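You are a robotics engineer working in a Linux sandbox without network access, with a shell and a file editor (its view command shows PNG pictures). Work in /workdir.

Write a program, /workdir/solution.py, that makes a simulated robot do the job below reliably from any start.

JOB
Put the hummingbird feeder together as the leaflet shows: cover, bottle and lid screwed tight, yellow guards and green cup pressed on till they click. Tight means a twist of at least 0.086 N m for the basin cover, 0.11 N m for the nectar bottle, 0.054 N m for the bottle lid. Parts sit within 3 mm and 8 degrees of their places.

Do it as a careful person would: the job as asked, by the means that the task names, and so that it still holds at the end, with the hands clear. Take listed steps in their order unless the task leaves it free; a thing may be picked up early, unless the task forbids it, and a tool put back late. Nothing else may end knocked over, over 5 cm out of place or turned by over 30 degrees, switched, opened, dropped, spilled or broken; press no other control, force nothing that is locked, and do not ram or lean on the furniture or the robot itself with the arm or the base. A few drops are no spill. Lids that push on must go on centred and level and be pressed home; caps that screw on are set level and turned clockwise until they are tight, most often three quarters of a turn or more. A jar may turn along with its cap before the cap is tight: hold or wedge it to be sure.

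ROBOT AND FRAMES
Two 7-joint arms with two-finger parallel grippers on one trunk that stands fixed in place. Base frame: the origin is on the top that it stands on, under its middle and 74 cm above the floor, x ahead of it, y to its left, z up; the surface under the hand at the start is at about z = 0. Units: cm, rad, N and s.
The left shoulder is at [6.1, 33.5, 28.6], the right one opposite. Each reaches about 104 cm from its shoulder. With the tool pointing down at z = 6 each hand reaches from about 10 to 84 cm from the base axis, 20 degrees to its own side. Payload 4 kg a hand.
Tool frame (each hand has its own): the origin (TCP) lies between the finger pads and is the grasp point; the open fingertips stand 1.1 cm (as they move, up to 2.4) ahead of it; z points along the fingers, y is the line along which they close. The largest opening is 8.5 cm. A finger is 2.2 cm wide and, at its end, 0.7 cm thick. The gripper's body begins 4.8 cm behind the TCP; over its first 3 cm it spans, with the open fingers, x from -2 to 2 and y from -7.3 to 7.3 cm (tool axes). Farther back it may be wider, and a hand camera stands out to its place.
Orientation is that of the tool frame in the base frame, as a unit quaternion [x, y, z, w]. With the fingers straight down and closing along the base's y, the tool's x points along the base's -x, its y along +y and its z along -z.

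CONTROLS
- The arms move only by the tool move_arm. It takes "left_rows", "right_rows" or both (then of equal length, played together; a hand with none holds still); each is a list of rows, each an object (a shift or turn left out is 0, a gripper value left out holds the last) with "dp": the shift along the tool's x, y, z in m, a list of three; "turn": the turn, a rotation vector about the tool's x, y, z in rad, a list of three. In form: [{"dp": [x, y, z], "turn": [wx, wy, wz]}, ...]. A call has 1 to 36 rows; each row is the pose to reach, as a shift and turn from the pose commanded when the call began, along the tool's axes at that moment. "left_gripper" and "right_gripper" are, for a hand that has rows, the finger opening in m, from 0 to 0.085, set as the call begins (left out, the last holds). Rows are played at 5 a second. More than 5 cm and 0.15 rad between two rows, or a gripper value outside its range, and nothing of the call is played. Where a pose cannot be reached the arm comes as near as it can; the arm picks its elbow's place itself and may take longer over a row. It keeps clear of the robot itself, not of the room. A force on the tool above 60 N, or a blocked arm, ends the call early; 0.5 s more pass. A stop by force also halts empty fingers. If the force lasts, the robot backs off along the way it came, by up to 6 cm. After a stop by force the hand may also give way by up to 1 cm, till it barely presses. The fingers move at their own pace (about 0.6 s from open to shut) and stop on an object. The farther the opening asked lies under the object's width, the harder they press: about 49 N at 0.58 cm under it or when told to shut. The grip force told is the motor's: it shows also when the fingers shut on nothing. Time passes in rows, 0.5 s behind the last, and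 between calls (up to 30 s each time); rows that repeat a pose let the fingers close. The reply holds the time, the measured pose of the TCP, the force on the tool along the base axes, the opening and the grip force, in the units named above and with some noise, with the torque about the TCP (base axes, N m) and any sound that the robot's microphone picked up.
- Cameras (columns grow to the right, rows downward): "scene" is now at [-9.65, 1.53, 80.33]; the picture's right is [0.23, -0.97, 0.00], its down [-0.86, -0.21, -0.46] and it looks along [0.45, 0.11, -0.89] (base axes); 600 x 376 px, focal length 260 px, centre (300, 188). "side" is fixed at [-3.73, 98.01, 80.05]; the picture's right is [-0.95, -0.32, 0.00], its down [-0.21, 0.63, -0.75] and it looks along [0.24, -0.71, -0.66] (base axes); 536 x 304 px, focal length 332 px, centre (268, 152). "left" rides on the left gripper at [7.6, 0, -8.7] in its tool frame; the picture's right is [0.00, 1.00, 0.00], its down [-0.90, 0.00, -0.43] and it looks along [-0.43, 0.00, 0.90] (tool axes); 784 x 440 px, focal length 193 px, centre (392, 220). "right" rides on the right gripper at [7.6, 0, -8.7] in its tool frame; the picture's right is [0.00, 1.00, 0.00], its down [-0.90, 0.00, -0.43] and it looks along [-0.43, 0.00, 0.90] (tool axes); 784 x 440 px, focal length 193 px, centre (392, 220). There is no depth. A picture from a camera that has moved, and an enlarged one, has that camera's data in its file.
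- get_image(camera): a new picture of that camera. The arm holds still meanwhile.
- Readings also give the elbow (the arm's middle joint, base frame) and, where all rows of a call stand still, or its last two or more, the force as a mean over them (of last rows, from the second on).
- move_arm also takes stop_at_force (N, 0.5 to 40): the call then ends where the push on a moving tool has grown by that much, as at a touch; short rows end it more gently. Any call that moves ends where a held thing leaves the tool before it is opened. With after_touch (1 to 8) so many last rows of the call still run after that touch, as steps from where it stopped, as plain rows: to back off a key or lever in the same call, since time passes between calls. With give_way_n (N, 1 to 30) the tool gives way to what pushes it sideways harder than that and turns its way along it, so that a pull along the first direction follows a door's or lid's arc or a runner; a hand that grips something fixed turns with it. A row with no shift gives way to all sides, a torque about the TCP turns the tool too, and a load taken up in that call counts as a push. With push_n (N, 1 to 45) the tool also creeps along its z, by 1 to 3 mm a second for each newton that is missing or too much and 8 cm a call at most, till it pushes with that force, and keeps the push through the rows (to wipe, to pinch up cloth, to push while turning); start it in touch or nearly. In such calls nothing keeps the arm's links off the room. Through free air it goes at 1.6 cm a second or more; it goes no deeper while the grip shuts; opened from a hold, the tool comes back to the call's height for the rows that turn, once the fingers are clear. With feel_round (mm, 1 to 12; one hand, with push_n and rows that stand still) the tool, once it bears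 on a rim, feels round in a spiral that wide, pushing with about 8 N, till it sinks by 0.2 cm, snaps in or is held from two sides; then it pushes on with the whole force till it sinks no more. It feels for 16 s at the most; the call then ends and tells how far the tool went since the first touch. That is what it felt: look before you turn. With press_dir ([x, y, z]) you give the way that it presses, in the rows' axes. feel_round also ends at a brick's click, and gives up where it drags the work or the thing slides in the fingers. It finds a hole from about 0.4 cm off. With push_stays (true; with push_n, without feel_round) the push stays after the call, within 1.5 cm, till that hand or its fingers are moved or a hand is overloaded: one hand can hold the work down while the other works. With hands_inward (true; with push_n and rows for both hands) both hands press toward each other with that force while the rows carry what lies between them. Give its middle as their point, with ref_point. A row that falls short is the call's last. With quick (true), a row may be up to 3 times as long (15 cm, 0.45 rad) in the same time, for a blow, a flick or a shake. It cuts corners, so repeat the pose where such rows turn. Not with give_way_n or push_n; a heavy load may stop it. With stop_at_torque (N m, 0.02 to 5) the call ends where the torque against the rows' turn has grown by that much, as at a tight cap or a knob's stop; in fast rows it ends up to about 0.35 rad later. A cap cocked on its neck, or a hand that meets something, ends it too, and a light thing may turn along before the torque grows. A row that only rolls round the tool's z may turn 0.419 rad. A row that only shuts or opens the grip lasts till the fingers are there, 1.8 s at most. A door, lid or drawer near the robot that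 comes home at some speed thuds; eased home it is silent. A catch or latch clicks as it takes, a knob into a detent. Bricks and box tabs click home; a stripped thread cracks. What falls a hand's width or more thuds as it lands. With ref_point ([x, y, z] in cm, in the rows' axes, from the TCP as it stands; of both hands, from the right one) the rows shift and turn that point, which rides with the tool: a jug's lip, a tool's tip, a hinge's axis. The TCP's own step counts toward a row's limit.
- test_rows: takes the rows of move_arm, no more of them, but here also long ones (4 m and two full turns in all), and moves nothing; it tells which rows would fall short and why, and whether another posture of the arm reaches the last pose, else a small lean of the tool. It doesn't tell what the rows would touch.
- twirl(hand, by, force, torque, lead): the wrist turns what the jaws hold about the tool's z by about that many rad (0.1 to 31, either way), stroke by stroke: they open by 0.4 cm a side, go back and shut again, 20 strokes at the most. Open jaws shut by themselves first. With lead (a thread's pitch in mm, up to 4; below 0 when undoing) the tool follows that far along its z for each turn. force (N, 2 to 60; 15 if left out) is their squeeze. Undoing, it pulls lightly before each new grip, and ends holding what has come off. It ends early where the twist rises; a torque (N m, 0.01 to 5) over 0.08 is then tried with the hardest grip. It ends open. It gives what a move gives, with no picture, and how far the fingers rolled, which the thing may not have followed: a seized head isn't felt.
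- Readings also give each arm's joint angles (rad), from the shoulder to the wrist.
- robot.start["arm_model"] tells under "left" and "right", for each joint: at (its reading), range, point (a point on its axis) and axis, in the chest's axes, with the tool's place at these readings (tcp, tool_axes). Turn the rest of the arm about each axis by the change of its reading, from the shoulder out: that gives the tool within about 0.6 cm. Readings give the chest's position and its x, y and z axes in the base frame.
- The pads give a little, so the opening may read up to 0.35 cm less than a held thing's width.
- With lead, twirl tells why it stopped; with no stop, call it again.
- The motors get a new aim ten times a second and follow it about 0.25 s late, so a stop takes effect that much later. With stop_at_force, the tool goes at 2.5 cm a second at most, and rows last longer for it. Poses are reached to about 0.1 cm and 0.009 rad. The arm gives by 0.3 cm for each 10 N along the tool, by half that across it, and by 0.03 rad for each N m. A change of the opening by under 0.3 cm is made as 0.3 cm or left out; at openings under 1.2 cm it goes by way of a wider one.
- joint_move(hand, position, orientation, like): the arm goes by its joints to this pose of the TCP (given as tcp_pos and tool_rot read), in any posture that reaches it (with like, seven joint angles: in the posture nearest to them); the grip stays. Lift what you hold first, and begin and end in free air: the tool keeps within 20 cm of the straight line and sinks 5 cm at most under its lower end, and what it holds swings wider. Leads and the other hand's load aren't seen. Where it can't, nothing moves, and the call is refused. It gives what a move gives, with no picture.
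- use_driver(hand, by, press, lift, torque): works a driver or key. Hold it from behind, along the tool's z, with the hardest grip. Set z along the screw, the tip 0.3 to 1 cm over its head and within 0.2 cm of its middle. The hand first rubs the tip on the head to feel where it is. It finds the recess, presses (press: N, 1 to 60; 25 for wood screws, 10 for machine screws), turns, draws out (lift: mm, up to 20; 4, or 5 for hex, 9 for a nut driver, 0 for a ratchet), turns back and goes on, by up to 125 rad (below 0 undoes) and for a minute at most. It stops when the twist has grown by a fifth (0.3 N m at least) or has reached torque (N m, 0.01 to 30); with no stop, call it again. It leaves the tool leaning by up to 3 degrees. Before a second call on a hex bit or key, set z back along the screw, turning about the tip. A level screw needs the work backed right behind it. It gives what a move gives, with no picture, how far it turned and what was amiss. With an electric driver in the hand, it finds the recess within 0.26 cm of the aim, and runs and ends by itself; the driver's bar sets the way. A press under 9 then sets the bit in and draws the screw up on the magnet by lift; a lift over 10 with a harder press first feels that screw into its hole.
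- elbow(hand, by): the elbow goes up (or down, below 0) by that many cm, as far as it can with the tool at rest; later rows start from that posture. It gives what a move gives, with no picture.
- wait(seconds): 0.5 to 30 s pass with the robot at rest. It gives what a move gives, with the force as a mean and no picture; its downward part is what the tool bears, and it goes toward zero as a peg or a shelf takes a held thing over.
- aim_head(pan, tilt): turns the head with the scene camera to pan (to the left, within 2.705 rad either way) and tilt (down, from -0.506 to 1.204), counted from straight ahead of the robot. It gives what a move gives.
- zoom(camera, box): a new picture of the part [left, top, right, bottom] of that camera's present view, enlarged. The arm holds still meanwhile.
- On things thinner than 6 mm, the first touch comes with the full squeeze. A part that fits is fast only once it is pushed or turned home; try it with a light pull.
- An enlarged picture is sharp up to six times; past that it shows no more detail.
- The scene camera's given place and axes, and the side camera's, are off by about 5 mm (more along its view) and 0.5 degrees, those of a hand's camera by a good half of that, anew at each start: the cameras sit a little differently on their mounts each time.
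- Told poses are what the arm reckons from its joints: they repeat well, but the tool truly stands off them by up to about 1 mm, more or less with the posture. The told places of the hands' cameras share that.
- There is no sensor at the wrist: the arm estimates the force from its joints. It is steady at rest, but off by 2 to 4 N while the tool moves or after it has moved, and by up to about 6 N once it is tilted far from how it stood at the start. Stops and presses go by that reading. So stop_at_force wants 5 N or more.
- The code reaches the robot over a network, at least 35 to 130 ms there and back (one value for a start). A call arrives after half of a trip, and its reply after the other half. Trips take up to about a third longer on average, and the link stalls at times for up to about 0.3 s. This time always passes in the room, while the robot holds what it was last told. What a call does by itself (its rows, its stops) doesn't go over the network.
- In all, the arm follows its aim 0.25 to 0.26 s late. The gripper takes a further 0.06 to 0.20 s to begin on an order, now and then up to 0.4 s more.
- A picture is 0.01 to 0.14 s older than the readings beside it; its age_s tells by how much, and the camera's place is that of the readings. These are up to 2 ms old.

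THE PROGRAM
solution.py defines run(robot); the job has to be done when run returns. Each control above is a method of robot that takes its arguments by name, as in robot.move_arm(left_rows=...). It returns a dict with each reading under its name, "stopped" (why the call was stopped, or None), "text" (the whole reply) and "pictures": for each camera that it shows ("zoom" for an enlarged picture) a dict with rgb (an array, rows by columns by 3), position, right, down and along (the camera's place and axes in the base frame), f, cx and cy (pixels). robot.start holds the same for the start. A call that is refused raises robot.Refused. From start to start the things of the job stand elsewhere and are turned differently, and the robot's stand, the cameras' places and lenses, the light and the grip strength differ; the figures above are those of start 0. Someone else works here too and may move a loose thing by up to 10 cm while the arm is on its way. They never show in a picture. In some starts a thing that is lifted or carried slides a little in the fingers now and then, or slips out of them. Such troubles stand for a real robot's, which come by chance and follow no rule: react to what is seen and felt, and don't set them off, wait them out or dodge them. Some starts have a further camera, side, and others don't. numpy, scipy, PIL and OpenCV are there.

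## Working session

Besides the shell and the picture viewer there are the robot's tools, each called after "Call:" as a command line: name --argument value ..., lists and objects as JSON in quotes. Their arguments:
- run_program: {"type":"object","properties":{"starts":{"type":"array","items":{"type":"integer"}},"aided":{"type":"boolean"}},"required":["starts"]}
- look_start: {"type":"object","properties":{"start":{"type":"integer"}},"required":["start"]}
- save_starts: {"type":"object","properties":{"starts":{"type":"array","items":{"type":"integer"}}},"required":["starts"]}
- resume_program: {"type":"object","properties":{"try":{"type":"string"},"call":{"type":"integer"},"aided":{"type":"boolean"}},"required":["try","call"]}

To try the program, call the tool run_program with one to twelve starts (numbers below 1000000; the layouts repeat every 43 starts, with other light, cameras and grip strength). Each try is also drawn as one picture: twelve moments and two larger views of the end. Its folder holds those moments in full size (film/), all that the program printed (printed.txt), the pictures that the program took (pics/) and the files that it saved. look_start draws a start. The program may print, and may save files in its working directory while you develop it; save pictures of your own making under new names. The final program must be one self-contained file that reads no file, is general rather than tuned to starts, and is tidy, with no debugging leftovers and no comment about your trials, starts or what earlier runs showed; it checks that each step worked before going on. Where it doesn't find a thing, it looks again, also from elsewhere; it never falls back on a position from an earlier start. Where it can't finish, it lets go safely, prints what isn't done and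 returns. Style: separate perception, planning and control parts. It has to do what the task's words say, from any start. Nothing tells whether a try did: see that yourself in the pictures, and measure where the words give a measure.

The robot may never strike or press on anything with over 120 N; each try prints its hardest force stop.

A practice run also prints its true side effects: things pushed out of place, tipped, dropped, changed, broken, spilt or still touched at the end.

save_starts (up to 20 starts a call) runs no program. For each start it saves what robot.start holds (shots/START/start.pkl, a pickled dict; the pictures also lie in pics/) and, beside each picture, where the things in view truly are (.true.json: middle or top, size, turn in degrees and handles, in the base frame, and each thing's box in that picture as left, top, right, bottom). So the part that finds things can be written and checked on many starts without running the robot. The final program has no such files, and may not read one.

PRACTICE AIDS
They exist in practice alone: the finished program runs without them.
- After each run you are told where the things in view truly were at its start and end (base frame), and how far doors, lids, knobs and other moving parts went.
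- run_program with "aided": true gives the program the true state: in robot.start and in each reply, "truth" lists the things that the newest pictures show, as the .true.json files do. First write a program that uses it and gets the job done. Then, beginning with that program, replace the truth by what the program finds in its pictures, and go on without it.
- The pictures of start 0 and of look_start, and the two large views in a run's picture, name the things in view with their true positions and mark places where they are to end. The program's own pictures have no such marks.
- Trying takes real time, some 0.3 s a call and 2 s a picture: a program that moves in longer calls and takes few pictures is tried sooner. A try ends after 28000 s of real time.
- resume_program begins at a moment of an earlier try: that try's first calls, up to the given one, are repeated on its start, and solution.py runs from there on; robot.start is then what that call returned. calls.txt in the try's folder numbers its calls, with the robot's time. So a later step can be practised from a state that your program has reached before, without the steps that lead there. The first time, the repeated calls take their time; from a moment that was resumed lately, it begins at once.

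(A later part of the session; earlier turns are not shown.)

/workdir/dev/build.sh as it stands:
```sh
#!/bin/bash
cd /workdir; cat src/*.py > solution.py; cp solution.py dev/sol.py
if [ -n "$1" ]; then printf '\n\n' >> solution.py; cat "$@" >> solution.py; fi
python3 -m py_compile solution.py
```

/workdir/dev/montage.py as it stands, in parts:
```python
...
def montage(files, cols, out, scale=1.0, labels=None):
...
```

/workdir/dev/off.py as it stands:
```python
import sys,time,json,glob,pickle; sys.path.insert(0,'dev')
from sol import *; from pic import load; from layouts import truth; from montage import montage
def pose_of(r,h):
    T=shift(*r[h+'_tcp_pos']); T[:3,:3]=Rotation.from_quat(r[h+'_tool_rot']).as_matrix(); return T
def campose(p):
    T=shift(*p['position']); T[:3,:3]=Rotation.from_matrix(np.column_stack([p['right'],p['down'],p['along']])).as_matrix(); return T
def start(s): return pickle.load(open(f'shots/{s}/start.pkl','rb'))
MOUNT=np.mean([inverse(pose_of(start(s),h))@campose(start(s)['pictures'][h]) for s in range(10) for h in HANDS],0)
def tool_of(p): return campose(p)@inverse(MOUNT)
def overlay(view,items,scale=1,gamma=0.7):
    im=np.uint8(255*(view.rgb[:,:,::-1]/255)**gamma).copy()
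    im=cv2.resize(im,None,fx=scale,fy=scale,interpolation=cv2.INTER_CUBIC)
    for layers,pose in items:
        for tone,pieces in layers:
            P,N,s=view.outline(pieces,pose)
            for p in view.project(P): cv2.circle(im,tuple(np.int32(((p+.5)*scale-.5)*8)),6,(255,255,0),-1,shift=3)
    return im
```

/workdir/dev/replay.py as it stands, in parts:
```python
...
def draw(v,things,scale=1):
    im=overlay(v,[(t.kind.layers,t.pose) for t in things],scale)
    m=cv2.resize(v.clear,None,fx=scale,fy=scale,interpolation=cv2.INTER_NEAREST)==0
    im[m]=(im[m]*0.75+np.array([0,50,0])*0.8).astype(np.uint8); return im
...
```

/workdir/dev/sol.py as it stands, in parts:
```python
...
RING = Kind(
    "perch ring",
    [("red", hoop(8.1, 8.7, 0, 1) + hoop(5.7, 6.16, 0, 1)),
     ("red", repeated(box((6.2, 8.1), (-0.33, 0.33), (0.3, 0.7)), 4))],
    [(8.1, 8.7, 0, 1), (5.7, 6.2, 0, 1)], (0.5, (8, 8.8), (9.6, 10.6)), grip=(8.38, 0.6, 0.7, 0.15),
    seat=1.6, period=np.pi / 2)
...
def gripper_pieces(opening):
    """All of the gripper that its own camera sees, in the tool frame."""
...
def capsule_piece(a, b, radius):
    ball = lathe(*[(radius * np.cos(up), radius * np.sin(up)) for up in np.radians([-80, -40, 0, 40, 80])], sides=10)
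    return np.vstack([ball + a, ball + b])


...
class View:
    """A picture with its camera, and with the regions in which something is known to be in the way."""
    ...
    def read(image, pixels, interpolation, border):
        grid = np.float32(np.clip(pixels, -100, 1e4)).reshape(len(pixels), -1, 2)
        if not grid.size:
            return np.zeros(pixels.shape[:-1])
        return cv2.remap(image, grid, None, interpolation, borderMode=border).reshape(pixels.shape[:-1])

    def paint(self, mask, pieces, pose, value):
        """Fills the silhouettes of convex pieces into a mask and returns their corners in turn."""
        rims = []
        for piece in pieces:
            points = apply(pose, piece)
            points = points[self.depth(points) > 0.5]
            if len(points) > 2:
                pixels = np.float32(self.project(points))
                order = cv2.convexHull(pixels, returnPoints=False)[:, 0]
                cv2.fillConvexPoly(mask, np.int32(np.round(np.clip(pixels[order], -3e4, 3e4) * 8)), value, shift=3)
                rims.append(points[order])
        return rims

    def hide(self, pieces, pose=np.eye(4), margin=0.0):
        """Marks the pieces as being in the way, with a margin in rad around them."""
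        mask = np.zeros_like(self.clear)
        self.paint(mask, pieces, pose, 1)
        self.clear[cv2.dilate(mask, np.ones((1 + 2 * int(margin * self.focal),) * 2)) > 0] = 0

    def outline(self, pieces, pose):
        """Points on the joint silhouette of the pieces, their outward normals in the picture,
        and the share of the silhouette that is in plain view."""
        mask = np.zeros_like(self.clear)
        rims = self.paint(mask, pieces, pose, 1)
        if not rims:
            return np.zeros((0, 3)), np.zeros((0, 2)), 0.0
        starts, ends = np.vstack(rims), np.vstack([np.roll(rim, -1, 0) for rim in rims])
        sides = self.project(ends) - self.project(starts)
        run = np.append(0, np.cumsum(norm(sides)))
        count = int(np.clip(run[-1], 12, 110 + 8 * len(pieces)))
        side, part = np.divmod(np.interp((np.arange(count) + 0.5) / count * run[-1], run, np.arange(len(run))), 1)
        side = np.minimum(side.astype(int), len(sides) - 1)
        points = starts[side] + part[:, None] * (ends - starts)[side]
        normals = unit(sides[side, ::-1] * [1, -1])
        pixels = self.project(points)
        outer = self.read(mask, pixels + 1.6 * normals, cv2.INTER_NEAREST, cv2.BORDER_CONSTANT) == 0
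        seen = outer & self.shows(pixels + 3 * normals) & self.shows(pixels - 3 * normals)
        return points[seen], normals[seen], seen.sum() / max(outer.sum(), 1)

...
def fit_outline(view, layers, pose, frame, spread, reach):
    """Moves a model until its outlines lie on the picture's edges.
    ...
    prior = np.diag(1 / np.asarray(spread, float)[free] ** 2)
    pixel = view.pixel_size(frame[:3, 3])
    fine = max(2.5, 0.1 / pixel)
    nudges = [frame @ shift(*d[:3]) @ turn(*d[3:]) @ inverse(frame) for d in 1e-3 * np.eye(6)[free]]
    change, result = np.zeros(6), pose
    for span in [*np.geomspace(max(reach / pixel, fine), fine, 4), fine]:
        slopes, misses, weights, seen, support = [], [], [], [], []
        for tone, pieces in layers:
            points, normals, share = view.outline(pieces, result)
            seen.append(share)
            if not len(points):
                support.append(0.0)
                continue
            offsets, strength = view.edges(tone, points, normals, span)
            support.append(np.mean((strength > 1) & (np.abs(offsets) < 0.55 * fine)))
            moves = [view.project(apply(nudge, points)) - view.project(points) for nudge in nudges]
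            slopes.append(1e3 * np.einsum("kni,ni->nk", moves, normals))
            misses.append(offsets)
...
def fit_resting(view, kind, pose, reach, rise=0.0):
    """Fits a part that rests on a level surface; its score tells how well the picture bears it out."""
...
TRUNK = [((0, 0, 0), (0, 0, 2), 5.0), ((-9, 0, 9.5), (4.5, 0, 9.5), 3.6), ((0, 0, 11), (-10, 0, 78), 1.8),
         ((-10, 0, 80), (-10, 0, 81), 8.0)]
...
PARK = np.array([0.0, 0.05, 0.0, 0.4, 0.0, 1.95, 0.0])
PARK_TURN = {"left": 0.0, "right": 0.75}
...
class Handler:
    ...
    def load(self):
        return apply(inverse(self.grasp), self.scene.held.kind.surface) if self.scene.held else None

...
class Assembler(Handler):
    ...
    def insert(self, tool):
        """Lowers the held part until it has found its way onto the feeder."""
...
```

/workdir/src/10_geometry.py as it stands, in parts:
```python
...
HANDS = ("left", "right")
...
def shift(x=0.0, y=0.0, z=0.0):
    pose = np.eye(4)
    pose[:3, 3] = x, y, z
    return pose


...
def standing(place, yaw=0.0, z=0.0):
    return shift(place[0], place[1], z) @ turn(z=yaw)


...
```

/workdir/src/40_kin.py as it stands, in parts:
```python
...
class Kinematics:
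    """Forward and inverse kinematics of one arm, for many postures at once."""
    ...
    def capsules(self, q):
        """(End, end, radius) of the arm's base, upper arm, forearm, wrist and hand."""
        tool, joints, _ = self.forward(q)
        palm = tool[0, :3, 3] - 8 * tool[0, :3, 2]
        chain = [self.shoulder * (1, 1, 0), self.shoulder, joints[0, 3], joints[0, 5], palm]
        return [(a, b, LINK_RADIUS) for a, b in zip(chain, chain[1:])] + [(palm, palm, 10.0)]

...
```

View /workdir/view/m.png

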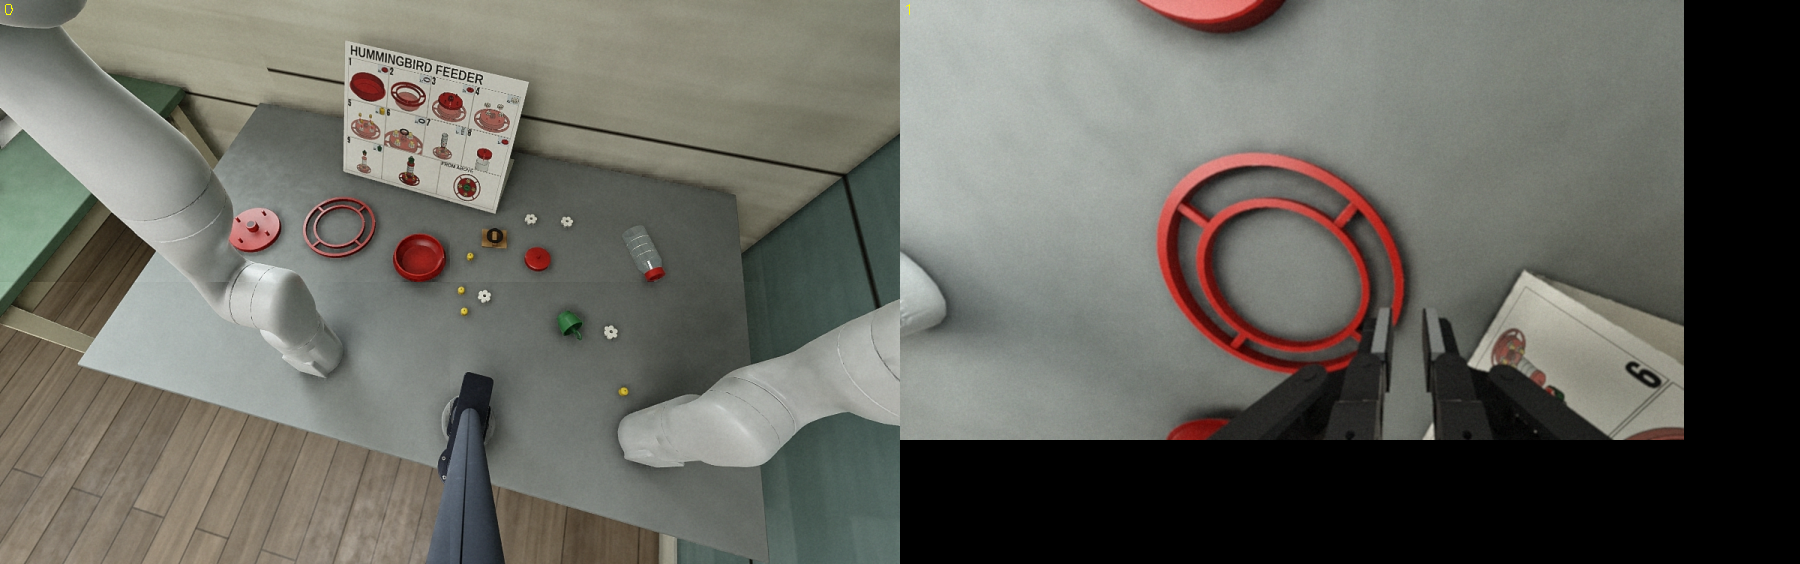

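```bash
cd /workdir && cat > /tmp/a.py <<'E'
import sys; sys.path.insert(0,'dev')
from replay import *
st=start(0)
t=[load('runs/043_start0/pics/%03d_zoom'%i) for i in (8,9,10,11)]
v=View({**t[0],'rgb':np.vstack([np.hstack([t[0]['rgb'],t[1]['rgb']]),np.hstack([t[2]['rgb'],t[3]['rgb']])])})
robot=list(TRUNK[:3])
for h in HANDS:
    k=Kinematics(st['arm_model'][h],shift(*st['chest position'])); robot+=k.capsules(k.signs*(PARK+np.eye(7)[0]*PARK_TURN[h]))
v.hide([capsule_piece(*c) for c in robot])
a=cv2.resize(draw(v,[]),(784,491),interpolation=cv2.INTER_AREA)
p=load('runs/043_start0/pics/041_zoom'); v=View(p); T=tool_of(p); v.hide(gripper_pieces(1.56),T,0.02)
th=fit_resting(v,RING,standing([37.33,41.48],np.radians(60)),0.6); print(th.score,th.place)
fit=fit_outline(v,RING.layers,th.pose,th.pose,(5,5,0,0,0,.3),0.6); print(fit)
montage([a,draw(v,[th])],2,'view/m.png')
E
python3 /tmp/a.py
```

```text
0.5997023809523809 [3.68726160e+01 4.10427983e+01 5.55111512e-17]
Fit(pose=array([[ 4.90249504e-01, -8.71582138e-01,  0.00000000e+00,
         3.68730300e+01],
       [ 8.71582138e-01,  4.90249504e-01,  0.00000000e+00,
         4.10427392e+01],
       [ 0.00000000e+00,  0.00000000e+00,  1.00000000e+00,
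         5.55111512e-17],
       [ 0.00000000e+00,  0.00000000e+00,  0.00000000e+00,
         1.00000000e+00]]), seen=array([0.80412371, 0.78873239]), support=array([0.71153846, 0.49107143]))
```

View /workdir/view/m.png

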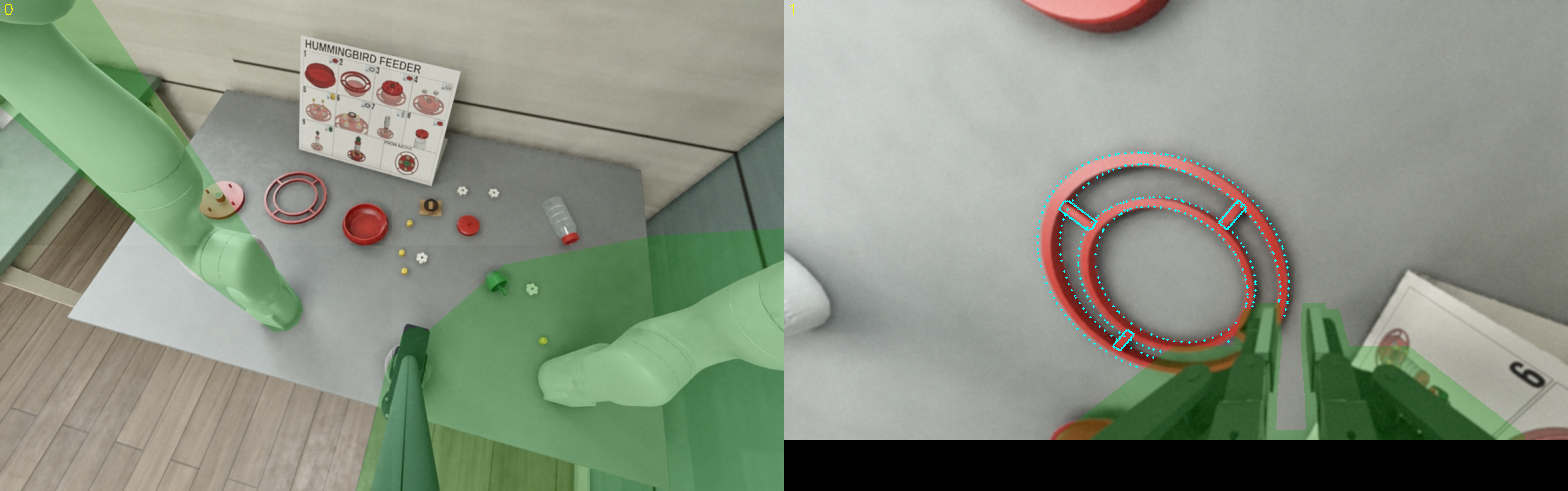

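```bash
cd /workdir && cat > dev/ed.py <<'E'
def sub(f,a,b,n=1):
    f=f if '/' in f else [g for g in __import__('glob').glob('/workdir/src/%s*.py'%f)][0]
    s=open(f).read(); assert s.count(a)>=1,(f,a); assert n==0 or s.count(a)==1,('many',f,a); open(f,'w').write(s.replace(a,b))
E
python3 - <<'E'
import sys; sys.path.insert(0,'dev')
from ed import sub
sub('30','''                cv2.fillConvexPoly(mask, np.int32(np.round(np.clip(pixels[order], -3e4, 3e4) * 8)), value, shift=3)
                rims.append(points[order])
''','''                corners = pixels[order]
                if np.abs(corners).max() > 2 * max(mask.shape):
                    frame = np.float32([(-1, -1), (1, -1), (1, 1), (-1, 1)]) * max(mask.shape)
                    corners = cv2.intersectConvexConvex(corners, frame)[1]
                if corners is not None:
                    cv2.fillConvexPoly(mask, np.int32(np.round(corners * 8)), 1, shift=3)
                rims.append(points[order])
''')
sub('30','def paint(self, mask, pieces, pose, value):','def paint(self, mask, pieces, pose):')
sub('30','self.paint(mask, pieces, pose, 1)\n        self.clear','self.paint(mask, pieces, pose)\n        self.clear')
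sub('30','''    def outline(self, pieces, pose):
        """Points on the joint silhouette of the pieces, their outward normals in the picture,
        and the share of the silhouette that is in plain view."""
        mask = np.zeros_like(self.clear)
        rims = self.paint(mask, pieces, pose, 1)
''','''    def outline(self, pieces, pose, alike=()):
        """Points on the joint silhouette of the pieces, their outward normals in the picture, and the
        share of the silhouette that is in plain view. It has no edge where it meets pieces that look alike."""
        mask = np.zeros_like(self.clear)
        self.paint(mask, alike, pose)
        rims = self.paint(mask, pieces, pose)
''')
sub('30','''            points, normals, share = view.outline(pieces, result)
''','''            alike = [piece for same, others in layers if same == tone and others is not pieces for piece in others]
            points, normals, share = view.outline(pieces, result, alike)
''')
E
dev/build.sh dev/log.py; python3 /tmp/a.py | tail -1
```

```text
         1.00000000e+00]]), seen=array([0.81866667, 0.76470588]), support=array([0.6514658 , 0.88461538]))
```

Call:
run_program --starts '[0]' --aided true

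```text
start 0: the program ran to its end; ended at 158 s after 155 calls; force stops 0; side effects: none; picture: runs/044_start0/film.png
truly, at the start (base frame, cm): feeder basin middle [32.6, 19.2, 1.7], turned -111.0 degrees; perch ring middle [36.8, 41.0, 0.5], turned 106.0 degrees; port flower middle [51.0, -4.2, 0.4], turned 167.0 degrees; port flower middle [26.0, -25.6, 0.4], turned -123.0 degrees; port flower middle [52.5, -13.0, 0.4], turned -135.0 degrees; port flower middle [27.4, 2.6, 0.4], turned 2.0 degrees; seal ring middle [43.2, 3.5, 1.5], turned -79.0 degrees; basin cover middle [30.6, 60.6, 1.5], turned 168.0 degrees; bee guard middle [36.5, 8.0, 0.7], turned 98.0 degrees; bee guard middle [22.5, 6.1, 0.7], turned -76.0 degrees; bee guard middle [27.3, 7.9, 0.7], turned 96.0 degrees; nectar bottle middle [46.4, -31.1, 2.6], turned 13.0 degrees; bottle lid middle [39.9, -7.5, 1.2], turned -120.0 degrees; ant moat middle [24.1, -17.0, 2.4], turned 40.0 degrees; drying block middle [43.2, 3.5, 0.7], turned -79.0 degrees; leaflet middle [61.6, 25.0, 13.3], turned -94.0 degrees
truly, at the end (base frame, cm): feeder basin middle [32.6, 19.2, 1.7], turned -111.0 degrees; perch ring middle [35.1, 24.4, 3.0], turned 38.0 degrees; port flower middle [51.0, -4.2, 0.4], turned 167.0 degrees; port flower middle [26.0, -25.6, 0.4], turned -123.0 degrees; port flower middle [52.5, -13.0, 0.4], turned -135.0 degrees; port flower middle [27.4, 2.6, 0.4], turned 2.0 degrees; seal ring middle [43.2, 3.5, 1.5], turned -79.0 degrees; basin cover middle [30.6, 60.6, 1.5], turned 168.0 degrees; bee guard middle [36.5, 8.0, 0.7], turned 98.0 degrees; bee guard middle [13.8, -28.9, 0.7], turned -139.0 degrees; bee guard middle [22.5, 6.1, 0.7], turned -76.0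 degrees; bee guard middle [27.3, 7.9, 0.7], turned 96.0 degrees; nectar bottle middle [46.4, -31.1, 2.6], turned 13.0 degrees; bottle lid middle [39.9, -7.5, 1.2], turned -120.0 degrees; ant moat middle [24.1, -17.0, 2.4], turned 40.0 degrees
 right
  88  114.4       . l J  [42.66, 32.89, 76.13] F [1.2, -1.3, 1.7] Tz 0.16 w 0.0 g 39.9 q3,7 0.154 0.012 
  93  115.8    < update [] missing ['perch ring'] 
  97  115.8    < update [] missing ['perch ring'] 
 101  115.8    < update [] missing ['perch ring'] 
 105  115.8    < update [] missing ['perch ring'] 
 110  119.5    < update [] missing ['perch ring'] 
 115  121.7    < update [] missing ['perch ring'] 
 115  121.7    > park right
 116  126.3      . l J  [18.33, -0.84, 31.97] F [0.5, -0.8, 0.9] Tz -0.04 w 0.0 g 39.4 q3,7 -0.073 -0.009 
 120  126.3    < update [] missing ['perch ring'] 
 120  126.3    > park right
 121  129.2      . l J  [35.48, 12.38, 31.98] F [-0.6, -0.7, 1.4] Tz 0.01 w 0.0 g 39.1 q3,7 0.002 0.002 
 125  129.2    < update [] missing ['perch ring'] 
 125  129.2    > park right
 126  132.0      . l J  [41.99, 33.1, 31.98] F [-0.7, -2.2, 0.6] Tz -0.07 w 0.0 g 39.6 q3,7 0.033 0.012 
 130  132.0    < update [] missing ['perch ring'] 
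 130  132.0    > park right
 131  134.8      . l J  [35.45, 53.66, 32.01] F [-0.9, -0.6, 1.6] Tz -0.06 w 0.0 g 39.5 q3,7 0.059 0.012 
 135  134.8    < update [] missing ['perch ring'] 
 135  134.8    > park left
 136  139.4       . l J  [42.72, 32.86, 76.12] F [0.3, -1.9, 1.1] Tz 0.14 w 0.0 g 39.1 q3,7 -0.194 -0.014 
 137  143.4      . r J  [41.96, -33.03, 32.03] F [0.7, 1.7, -0.1] Tz -0.02 w 8.51 g 0.1 q3,7 0.04 0.01 
 141  143.4    < update [] missing ['perch ring'] 
 141  143.4    > park left
 142  145.2       . l J  [42.71, 32.87, 76.09] F [0.0, -2.3, 1.4] Tz 0.23 w 0.0 g 39.5 q3,7 -0.192 -0.014 
 143  147.4      . r J  [35.41, -12.3, 32.01] F [1.2, 1.4, 0.7] Tz -0.09 w 8.51 g 0.0 q3,7 -0.033 0.0 
 147  147.4    < update [] missing ['perch ring'] 
 147  147.4    > park left
 148  149.5       . l J  [42.72, 32.88, 76.09] F [-0.2, -2.4, 1.2] Tz 0.22 w 0.0 g 39.3 q3,7 -0.192 -0.014 
 149  151.8      . r J  [18.31, 0.89, 32.0] F [1.4, 0.0, 0.3] Tz 0.05 w 8.51 g 0.1 q3,7 -0.058 -0.012 
 153  151.8    < update [] missing ['perch ring'] 
 153  151.8   !! TROUBLE mount the perch ring is nowhere to be seen
Not done: perch ring, basin cover, port flower, bee guard, seal ring, nectar bottle, bottle lid, ant moat; the perch ring is nowhere to be seen.
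 153  151.8  > park left right
 154  153.6     . l J  [42.72, 32.87, 76.09] F [-0.1, -2.3, 1.3] Tz 0.21 w 0.0 g 38.9 q3,7 -0.192 -0.014 
 155  157.6     . r J  [32.75, -7.94, 76.13] F [-1.1, 1.1, -1.1] Tz -0.32 w 8.51 g 0.0 q3,7 0.124 0.009 
END calls 155 t 157.6
```

```bash
cd /workdir && ls runs/044_start0; grep -n "mount perch" runs/044_start0/printed.txt | head -3; sed -n 30,85p runs/044_start0/printed.txt | cut -c1-220
```

```text
calls.txt
film
film.png
pics
printed.txt
solution.py
views.pkl
50:  31   33.9  > mount perch ring
75:  44   54.2  > mount perch ring
95:  55   68.9  > mount perch ring
        moat [ 24.71 -16.74] z1.88 y-140 t81.0 s0.97 TRUE [24.1, -17.0] y40.0 t81 z[-0.6, 5.4] missing ['port flower', 'bee guard'] (1.3s cpu)
  17   22.4   < update 
        flower [27.19  2.76] z0.00 y1 t0.0 s0.97 TRUE [27.4, 2.6] y2.0 t0 z[0.0, 0.8]
        guard [36.3   8.01] z0.00 y0 t0.0 s1.00 TRUE [36.5, 8.0] y98.0 t0 z[0.0, 1.4]
        guard [27.18  7.94] z0.00 y0 t0.0 s1.00 TRUE [27.3, 7.9] y96.0 t0 z[0.0, 1.4]
        flower [54.22 45.57] z0.00 y12 t0.0 s0.63 TRUE [51.0, -4.2] y167.0 t0 z[0.0, 0.8] missing ['bee guard'] 
  21   22.4   < update 
        guard [36.23  7.79] z0.00 y0 t0.0 s1.00 TRUE [36.5, 8.0] y98.0 t0 z[0.0, 1.4]
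        guard [22.26  5.91] z0.00 y0 t0.0 s1.00 TRUE [22.5, 6.1] y-76.0 t0 z[0.0, 1.4]
        guard [27.09  7.76] z0.00 y0 t0.0 s1.00 TRUE [27.3, 7.9] y96.0 t0 z[0.0, 1.4] missing ['bee guard'] 
  26   31.3   < update 
        guard [36.65  8.85] z0.00 y0 t0.0 s1.00 TRUE [36.5, 8.0] y98.0 t0 z[0.0, 1.4]
        guard [22.62  6.94] z0.00 y0 t0.0 s1.00 TRUE [22.5, 6.1] y-76.0 t0 z[0.0, 1.4]
        guard [27.47  8.79] z0.00 y0 t0.0 s1.00 TRUE [27.3, 7.9] y96.0 t0 z[0.0, 1.4] missing ['bee guard'] 
  31   33.9   < update 
        guard [37.9   8.34] z0.00 y0 t0.0 s1.00 TRUE [36.5, 8.0] y98.0 t0 z[0.0, 1.4]
        guard [23.7  6.4] z0.00 y0 t0.0 s1.00 TRUE [22.5, 6.1] y-76.0 t0 z[0.0, 1.4]
        guard [28.57  8.29] z0.00 y0 t0.0 s1.00 TRUE [27.3, 7.9] y96.0 t0 z[0.0, 1.4]
        guard [ 14.79 -28.7 ] z0.00 y0 t0.0 s1.00 TRUE [13.8, -28.9] y-139.0 t0 z[0.0, 1.4] missing [] 
  31   33.9  < clear_basin None  
  31   33.9  > mount perch ring
  31   33.9   > fetch ring [37.72 41.96] z0.00 y61 t0.0 s0.71 TRUE [36.8, 41.0] y106.0 t0 z[0.0, 1.0]
  31   33.9    < next_move Move(left c0.5 lean0 goal None)  
  31   33.9    > park right
  32   37.1      . l 6r {'gripper': 0.0155} [42.66, 32.9, 76.12] F [0.1, -1.0, 1.5] Tz 0.09 w 1.56 g 0.1 q3,7 -0.051 -0.003 
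  33   42.4      . l J  [44.94, 46.2, 8.54] F [0.3, -1.0, 2.3] Tz 0.11 w 1.56 g 0.0 q3,7 -0.007 1.354 
  33   42.4    > confirm ring [37.72 41.96] z0.00 y61 t0.0 s0.71 TRUE [36.8, 41.0] y106.0 t0 z[0.0, 1.0]
  34   42.4     < fit_pads P([-0.36  0.06  0.55] y-0)  
  35   42.4     < update 
        ring [36.71 40.85] z0.00 y61 t0.0 s0.71 TRUE [36.8, 41.0] y106.0 t0 z[0.0, 1.0] missing [] 
  35   42.4    < next_move Move(left c0.0 lean0 goal None)  
  35   42.4    > park right
  35   42.4    > close_on ring [36.71 40.85] z0.00 y61 t0.0 s0.71 TRUE [36.8, 41.0] y106.0 t0 z[0.0, 1.0] P([ 7.26 -4.19  2.59] y-120)
  36   43.5       . l 1r  [43.89, 45.2, 8.63] F [-0.5, -1.0, 1.6] Tz -0.07 w 1.56 g 0.1 q3,7 -0.012 1.344 
  37   45.9       . l 9r {'stop_at_force': 12} [43.85, 45.15, 4.16] F [-0.4, -1.0, 1.3] Tz 0.11 w 1.56 g 0.1 q3,7 -0.005 1.325 
  38   47.3       . l 4r {'stop_at_force': 10} [43.94, 45.16, 2.59] F [-0.3, -1.3, 1.3] Tz 0.08 w 1.56 g 0.0 q3,7 -0.012 1.328 
  39   49.2       . l 6r {'gripper': 0.0} [43.9, 45.15, 2.59] F [-0.1, -1.3, 1.5] Tz 0.05 w 0.64 g 48.2 q3,7 -0.012 1.328 
  40   50.8       . l 5r  [43.89, 45.15, 8.66] F [-0.3, -1.5, 0.1] Tz -0.1 w 0.64 g 47.9 q3,7 -0.024 1.332 
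  40   50.8   > line_up
  40   50.8    > sight_feeder P([40.94 24.2   2.6 ] y-60)
  41   51.9       . l J  [43.88, 45.2, 11.66] F [-0.7, -0.9, 0.6] Tz -0.18 w 0.64 g 47.6 q3,7 -0.03 1.332 
  42   54.2       . l J  [40.88, 24.15, 7.51] F [0.2, -0.5, 1.0] Tz -0.11 w 0.64 g 47.4 q3,7 -0.04 0.773 
  43   54.2     < track_feeder False basin [33.66 20.05] z0.00 y0 t0.0 s1.00 TRUE [32.6, 19.2] y-111.0 t0 z[0.0, 3.4] score 0.00 
  44   54.2     < track_feeder False basin [33.66 20.05] z0.00 y0 t0.0 s1.00 TRUE [32.6, 19.2] y-111.0 t0 z[0.0, 3.4] score 0.00 
  44   54.2     !! TROUBLE sight_feeder the feeder is not where it was
  44   54.2  > mount perch ring
  44   54.2   > line_up
  44   54.2    > sight_feeder P([40.94 24.2   2.6 ] y-60)
  45   55.5       . l 1r  [41.03, 24.29, 7.51] F [0.5, -0.8, 1.1] Tz -0.05 w 0.64 g 47.3 q3,7 -0.037 0.77 
  46   55.5     < track_feeder False basin [33.66 20.05] z0.00 y0 t0.0 s1.00 TRUE [32.6, 19.2] y-111.0 t0 z[0.0, 3.4] score 0.00 
  47   55.5     < track_feeder False basin [33.66 20.05] z0.00 y0 t0.0 s1.00 TRUE [32.6, 19.2] y-111.0 t0 z[0.0, 3.4] score 0.00 
  47   55.5     !! TROUBLE sight_feeder the feeder is not where it was
  47   55.5  > put_away
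  47   55.5   > set_down P([38. 40.  0.] y0)
  48   57.1      . l J  [40.95, 24.23, 10.58] F [-0.5, -1.0, 0.6] Tz -0.08 w 0.64 g 47.3 q3,7 -0.044 0.77 
  49   61.9      . l J  [45.29, 35.84, 7.6] F [-0.7, -2.2, 0.2] Tz 0.04 w 0.64 g 47.7 q3,7 -0.009 2.161 
```

```bash
cd /workdir && sed -n 86,125p runs/044_start0/printed.txt | cut -c1-200; python3 dev/replay.py 44 2 1.0 17 34 35 43 50 58
```

```text
  50   61.9    < fit_held ring [37.9 39.8] z4.92 y0 t2.7 s0.34 TRUE [38.0, 39.8] y48.0 t0 z[5.0, 6.0] in tool [0.17 8.37 2.69] was [-0.05  8.38  2.6 ] rot [ 0.65 -2.7   0.08] 
  50   61.9    < update [] missing [] 
  51   62.8      . l 1r  [45.22, 35.75, 6.6] F [-0.3, -0.9, 1.4] Tz 0.05 w 0.64 g 47.1 q3,7 -0.014 2.162 
  52   65.5      . l 11r {'stop_at_force': 8.0} [45.26, 35.77, 2.6] F [-1.2, -1.9, 7.6] Tz 0.14 w 0.64 g 47.6 q3,7 -0.016 2.149 
  53   67.2      . l 2r {'gripper': 0.0155} [45.24, 35.77, 2.59] F [-0.2, -1.8, 2.5] Tz 0.07 w 1.61 g 0.2 q3,7 -0.016 2.149 
  54   68.9      . l 6r  [45.32, 35.82, 9.39] F [-1.5, -1.2, 1.2] Tz -0.26 w 1.61 g 0.0 q3,7 -0.035 2.142 
  54   68.9    > confirm ring [38. 40.] z0.00 y0 t0.0 s0.71 TRUE [38.0, 39.7] y48.0 t0 z[0.0, 1.0]
  55   68.9     < update 
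        ring [37.63 39.63] z0.00 y3 t0.0 s0.71 TRUE [38.0, 39.7] y48.0 t0 z[0.0, 1.0] missing [] 
  55   68.9  > mount perch ring
  55   68.9   > fetch ring [37.63 39.63] z0.00 y3 t0.0 s0.71 TRUE [38.0, 39.7] y48.0 t0 z[0.0, 1.0]
  55   68.9    < next_move Move(left c0.0 lean0 goal None)  
  55   68.9    > park right
  56   70.1      . l 1r  [45.11, 35.8, 8.57] F [-0.6, -1.2, 2.0] Tz 0.1 w 1.61 g 0.1 q3,7 -0.021 2.103 
  56   70.1    > confirm ring [37.63 39.63] z0.00 y3 t0.0 s0.71 TRUE [38.0, 39.7] y48.0 t0 z[0.0, 1.0]
  57   70.1     < update 
        ring [37.66 39.62] z0.00 y2 t0.0 s0.71 TRUE [38.0, 39.7] y48.0 t0 z[0.0, 1.0] missing [] 
  57   70.1    < next_move Move(left c0.0 lean0 goal None)  
  57   70.1    > park right
  57   70.1    > close_on ring [37.66 39.62] z0.00 y2 t0.0 s0.71 TRUE [38.0, 39.7] y48.0 t0 z[0.0, 1.0] P([ 7.26 -4.19  2.59] y-120)
  58   71.1       . l 1r  [44.94, 35.76, 8.55] F [0.0, -1.3, 1.6] Tz -0.06 w 1.61 g 0.0 q3,7 -0.026 2.112 
  59   73.4       . l 9r {'stop_at_force': 12} [45.16, 35.75, 4.24] F [-0.8, -1.6, 1.3] Tz 0.13 w 1.61 g 0.0 q3,7 -0.021 2.091 
  60   75.0       . l 5r {'stop_at_force': 10} [45.15, 35.71, 2.6] F [-0.6, -0.5, 2.2] Tz -0.03 w 1.61 g 0.0 q3,7 -0.021 2.086 
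  61   77.0       . l 6r {'gripper': 0.0} [45.08, 35.74, 2.57] F [-1.0, -0.9, 1.4] Tz -0.09 w 0.6 g 47.6 q3,7 -0.033 2.096 
  62   78.7       . l 6r  [45.13, 35.74, 8.65] F [0.9, -1.2, 0.5] Tz -0.08 w 0.6 g 47.1 q3,7 -0.01 2.107 
  62   78.7   > line_up
  62   78.7    > sight_feeder P([40.89 15.81  2.54] y-120)
  63   79.9       . l J  [45.11, 35.79, 11.67] F [-0.8, -1.0, 0.0] Tz -0.24 w 0.6 g 47.5 q3,7 -0.017 2.107 
  64   82.0       . l J  [40.83, 15.84, 7.41] F [-0.4, -0.8, 0.8] Tz -0.18 w 0.6 g 47.3 q3,7 0.014 1.66 
  65   82.0     < track_feeder False basin [33.66 20.05] z0.00 y0 t0.0 s1.00 TRUE [32.6, 19.2] y-111.0 t0 z[0.0, 3.4] score 0.00 
  66   82.0     < track_feeder True basin [32.22 19.64] z0.00 y0 t0.0 s1.00 TRUE [32.6, 19.2] y-111.0 t0 z[0.0, 3.4] score 0.00 
  66   82.0     < fit_held ring [33.5  19.89] z4.70 y1 t1.5 s0.28 TRUE [33.5, 19.8] y48.0 t0 z[4.8, 5.8] in tool [0.1  8.37 2.69] was [-0.06  8.38  2.54] rot [ 0.94 -1.   -0.56] 
  66   82.0     !! TROUBLE sight_feeder the perch ring doesn't show between the fingers
  66   82.0  > mount perch ring
  66   82.0   > line_up
  66   82.0    > sight_feeder P([39.44 15.39  2.54] y-120)
  67   83.3       . l 1r  [39.49, 15.35, 7.52] F [-0.7, -1.5, 0.8] Tz -0.14 w 0.6 g 47.5 q3,7 0.019 1.623 
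  68   83.3     < track_feeder False basin [32.22 19.64] z0.00 y0 t0.0 s1.00 TRUE [32.6, 19.2] y-111.0 t0 z[0.0, 3.4] score 0.00 
  69   83.3     < track_feeder True basin [31.95 19.36] z0.00 y0 t0.0 s1.00 TRUE [32.6, 19.2] y-111.0 t0 z[0.0, 3.4] score 0.00 
  69   83.3     < fit_held ring [32.2  19.48] z4.84 y0 t2.5 s0.25 TRUE [32.3, 19.4] y47.0 t1 z[4.8, 6.0] in tool [0.1  8.37 2.67] was [-0.06  8.38  2.54] rot [ 0.85 -1.64 -0.58] 
```

View /workdir/view/m.png

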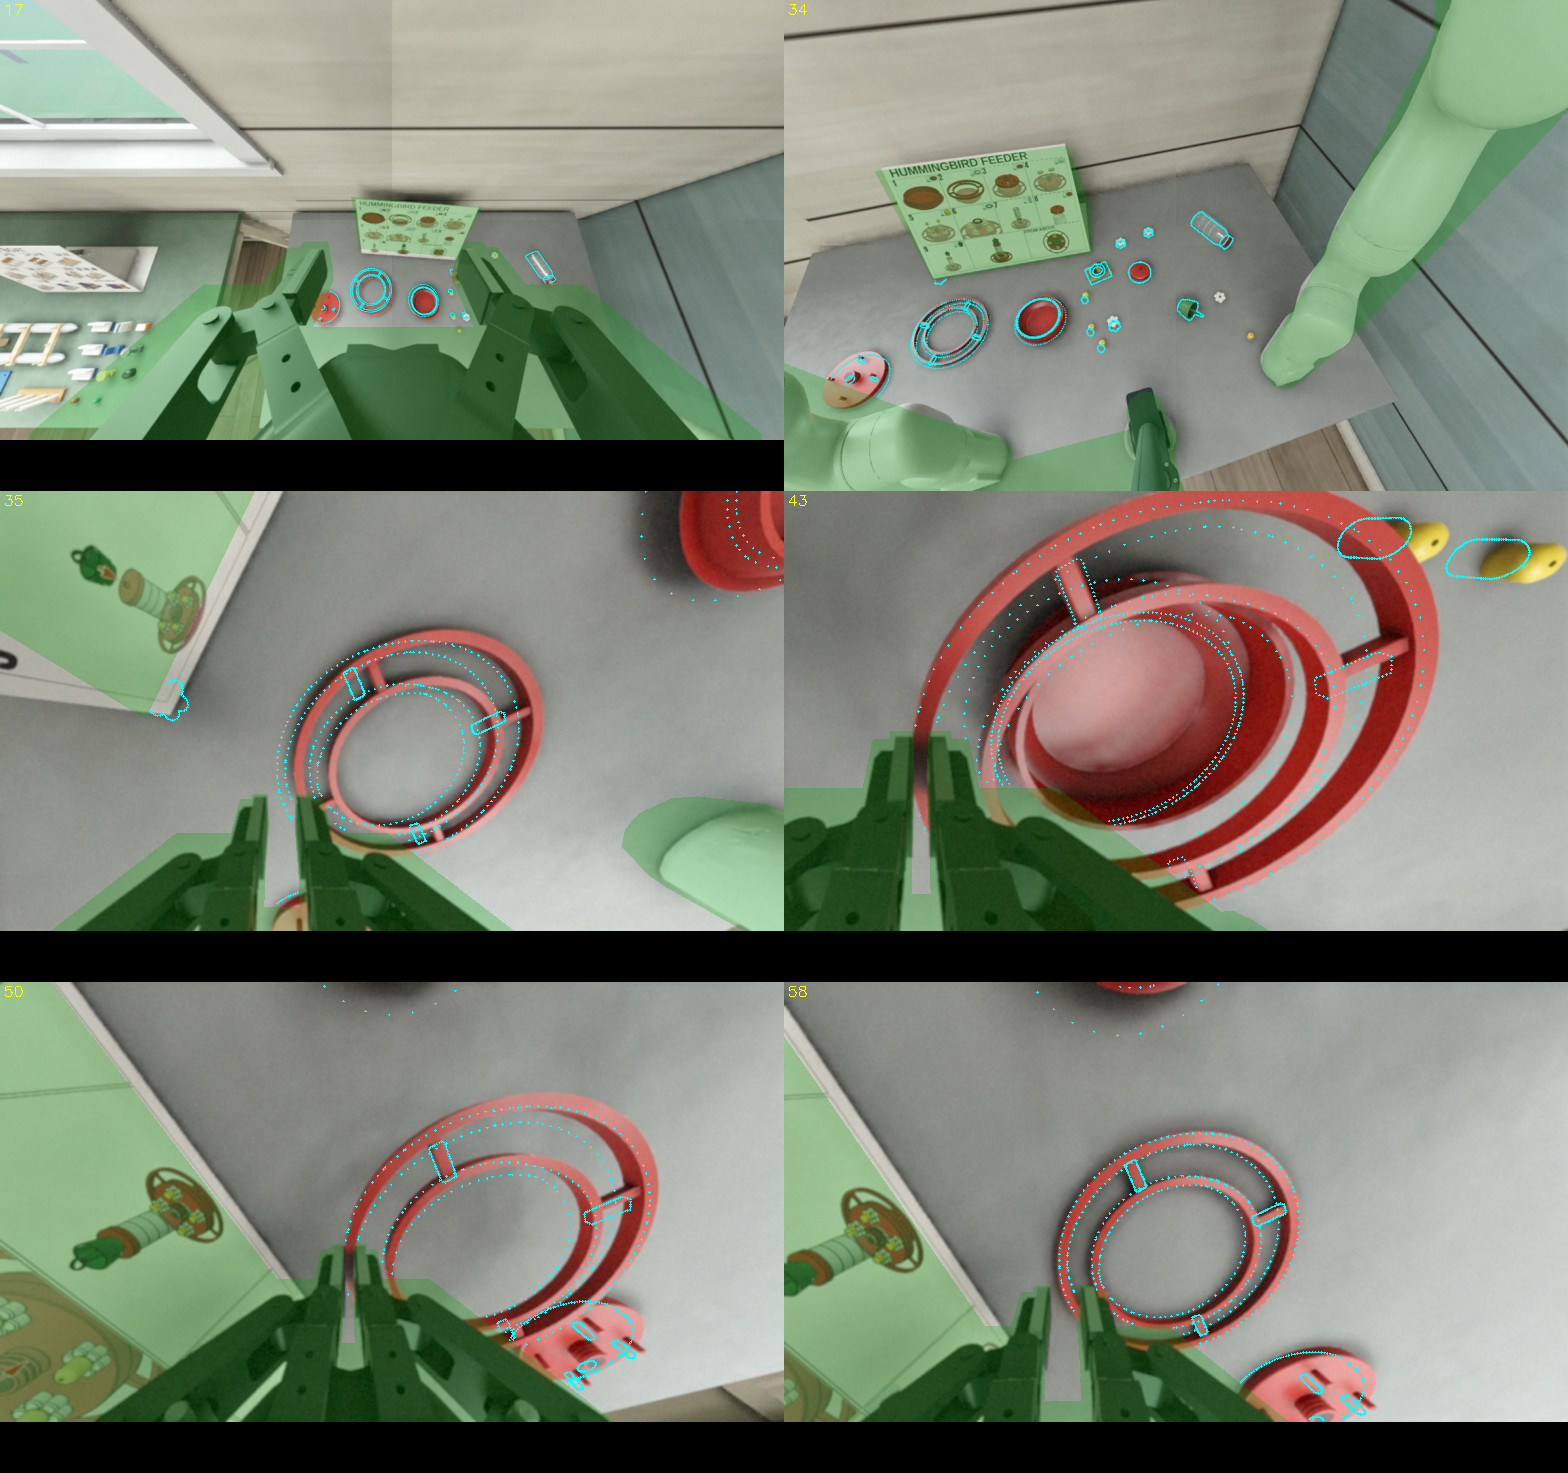

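```bash
cd /workdir && sed -n 126,150p runs/044_start0/printed.txt | cut -c1-260
```

```text
  69   83.3     !! TROUBLE sight_feeder the perch ring doesn't show between the fingers
  69   83.3  > put_away
  69   83.3   > set_down P([36. 40.  0.] y0)
  70   84.8      . l J  [39.48, 15.34, 10.49] F [-1.0, -1.0, 0.3] Tz -0.14 w 0.6 g 47.4 q3,7 0.014 1.618 
  71   87.3      . l J  [43.22, 35.78, 7.54] F [-0.6, -2.1, 1.9] Tz 0.13 w 0.6 g 47.6 q3,7 0.016 2.197 
  72   87.3    < fit_held ring [35.83 39.73] z4.85 y1 t0.7 s0.39 TRUE [35.9, 39.8] y48.0 t0 z[5.0, 6.0] in tool [0.22 8.37 2.68] was [-0.06  8.38  2.54] rot [ 0.88  0.05 -0.65] 
  72   87.3    < update [] missing [] 
  73   88.2      . l 1r  [43.21, 35.8, 6.55] F [-1.8, -1.1, 1.5] Tz 0.09 w 0.6 g 47.4 q3,7 0.009 2.204 
  74   91.2      . l 11r {'stop_at_force': 8.0} [43.31, 35.82, 2.57] F [-1.8, -1.0, 7.4] Tz 0.04 w 0.6 g 46.9 q3,7 0.002 2.194 
  75   92.8      . l 2r {'gripper': 0.0155} [43.31, 35.83, 2.57] F [-1.0, -0.9, 2.5] Tz 0.09 w 1.61 g 0.0 q3,7 0.003 2.192 
  76   94.5      . l 6r  [43.29, 35.86, 9.44] F [-0.3, -1.2, 0.5] Tz -0.13 w 1.61 g 0.0 q3,7 -0.009 2.178 
  76   94.5    > confirm ring [36. 40.] z0.00 y0 t0.0 s0.71 TRUE [36.0, 39.8] y48.0 t0 z[0.0, 1.0]
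  77   94.5     < update 
        ring [35.73 39.7 ] z0.00 y3 t0.0 s0.71 TRUE [36.0, 39.8] y48.0 t0 z[0.0, 1.0] missing [] 
  77   94.5  > mount perch ring
  77   94.5   > fetch ring [35.73 39.7 ] z0.00 y3 t0.0 s0.71 TRUE [36.0, 39.8] y48.0 t0 z[0.0, 1.0]
  77   94.5    < next_move Move(left c0.0 lean0 goal None)  
  77   94.5    > park right
  78   95.7      . l 1r  [43.18, 35.9, 8.54] F [-0.2, -0.3, 0.8] Tz -0.11 w 1.61 g 0.0 q3,7 0.01 2.129 
  78   95.7    > confirm ring [35.73 39.7 ] z0.00 y3 t0.0 s0.71 TRUE [36.0, 39.8] y48.0 t0 z[0.0, 1.0]
  79   95.7     < update 
        ring [35.8  39.68] z0.00 y3 t0.0 s0.71 TRUE [36.0, 39.8] y48.0 t0 z[0.0, 1.0] missing [] 
  79   95.7    < next_move Move(left c0.0 lean0 goal None)  
  79   95.7    > park right
  79   95.7    > close_on ring [35.8  39.68] z0.00 y3 t0.0 s0.71 TRUE [36.0, 39.8] y48.0 t0 z[0.0, 1.0] P([ 7.26 -4.19  2.59] y-120)
```

```bash
cd /workdir && sed -n 151,172p runs/044_start0/printed.txt | cut -c1-330
```

```text
  80   96.9       . l 1r  [43.32, 35.83, 8.62] F [-0.7, -1.1, 0.1] Tz 0.08 w 1.61 g 0.0 q3,7 0.003 2.142 
  81   99.4       . l 9r {'stop_at_force': 12} [43.13, 35.76, 4.13] F [-1.2, -0.9, 1.9] Tz 0.14 w 1.61 g 0.0 q3,7 0.007 2.119 
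  82  101.1       . l 4r {'stop_at_force': 10} [43.24, 35.77, 2.65] F [-0.5, -1.3, 0.1] Tz -0.1 w 1.61 g 0.0 q3,7 -0.009 2.129 
  83  103.3       . l 6r {'gripper': 0.0} [43.23, 35.79, 2.66] F [-0.6, -0.7, 0.0] Tz -0.12 w 0.6 g 47.6 q3,7 -0.007 2.129 
  84  104.9       . l 5r  [43.29, 35.84, 8.6] F [0.0, -0.8, -0.6] Tz -0.03 w 0.6 g 47.3 q3,7 0.007 2.145 
  84  104.9   > line_up
  84  104.9    > sight_feeder P([39.2  15.15  2.65] y-120)
  85  106.0       . l J  [43.25, 35.84, 11.66] F [-0.2, -0.5, -0.5] Tz -0.2 w 0.6 g 47.3 q3,7 0.003 2.14 
  86  108.1       . l J  [40.78, 18.51, 8.16] F [0.1, -0.9, 0.9] Tz 0.07 w 0.0 g 39.2 q3,7 -0.002 1.693 stopped (left hand): the held thing left the tool; the commanded pose is now the measured one
  86  108.1     > lose
  87  108.1      < update 
        ring [43.03  3.31] z1.30 y0 t0.0 s0.84 TRUE [43.2, 3.5] y-79.0 t0 z[1.3, 1.7]
        guard [36.26  7.81] z0.00 y0 t0.0 s1.00 TRUE [36.5, 8.0] y98.0 t0 z[0.0, 1.4] missing ['perch ring'] 
  87  108.1      !! TROUBLE lose the perch ring slipped out of the fingers
  87  108.1  > mount perch ring
  87  108.1   > search
  87  108.1    > park left right
  88  114.4       . l J  [42.66, 32.89, 76.13] F [1.2, -1.3, 1.7] Tz 0.16 w 0.0 g 39.9 q3,7 0.154 0.012 
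  93  115.8    < update [] missing ['perch ring'] 
  97  115.8    < update [] missing ['perch ring'] 
 101  115.8    < update [] missing ['perch ring'] 
 105  115.8    < update [] missing ['perch ring'] 
```

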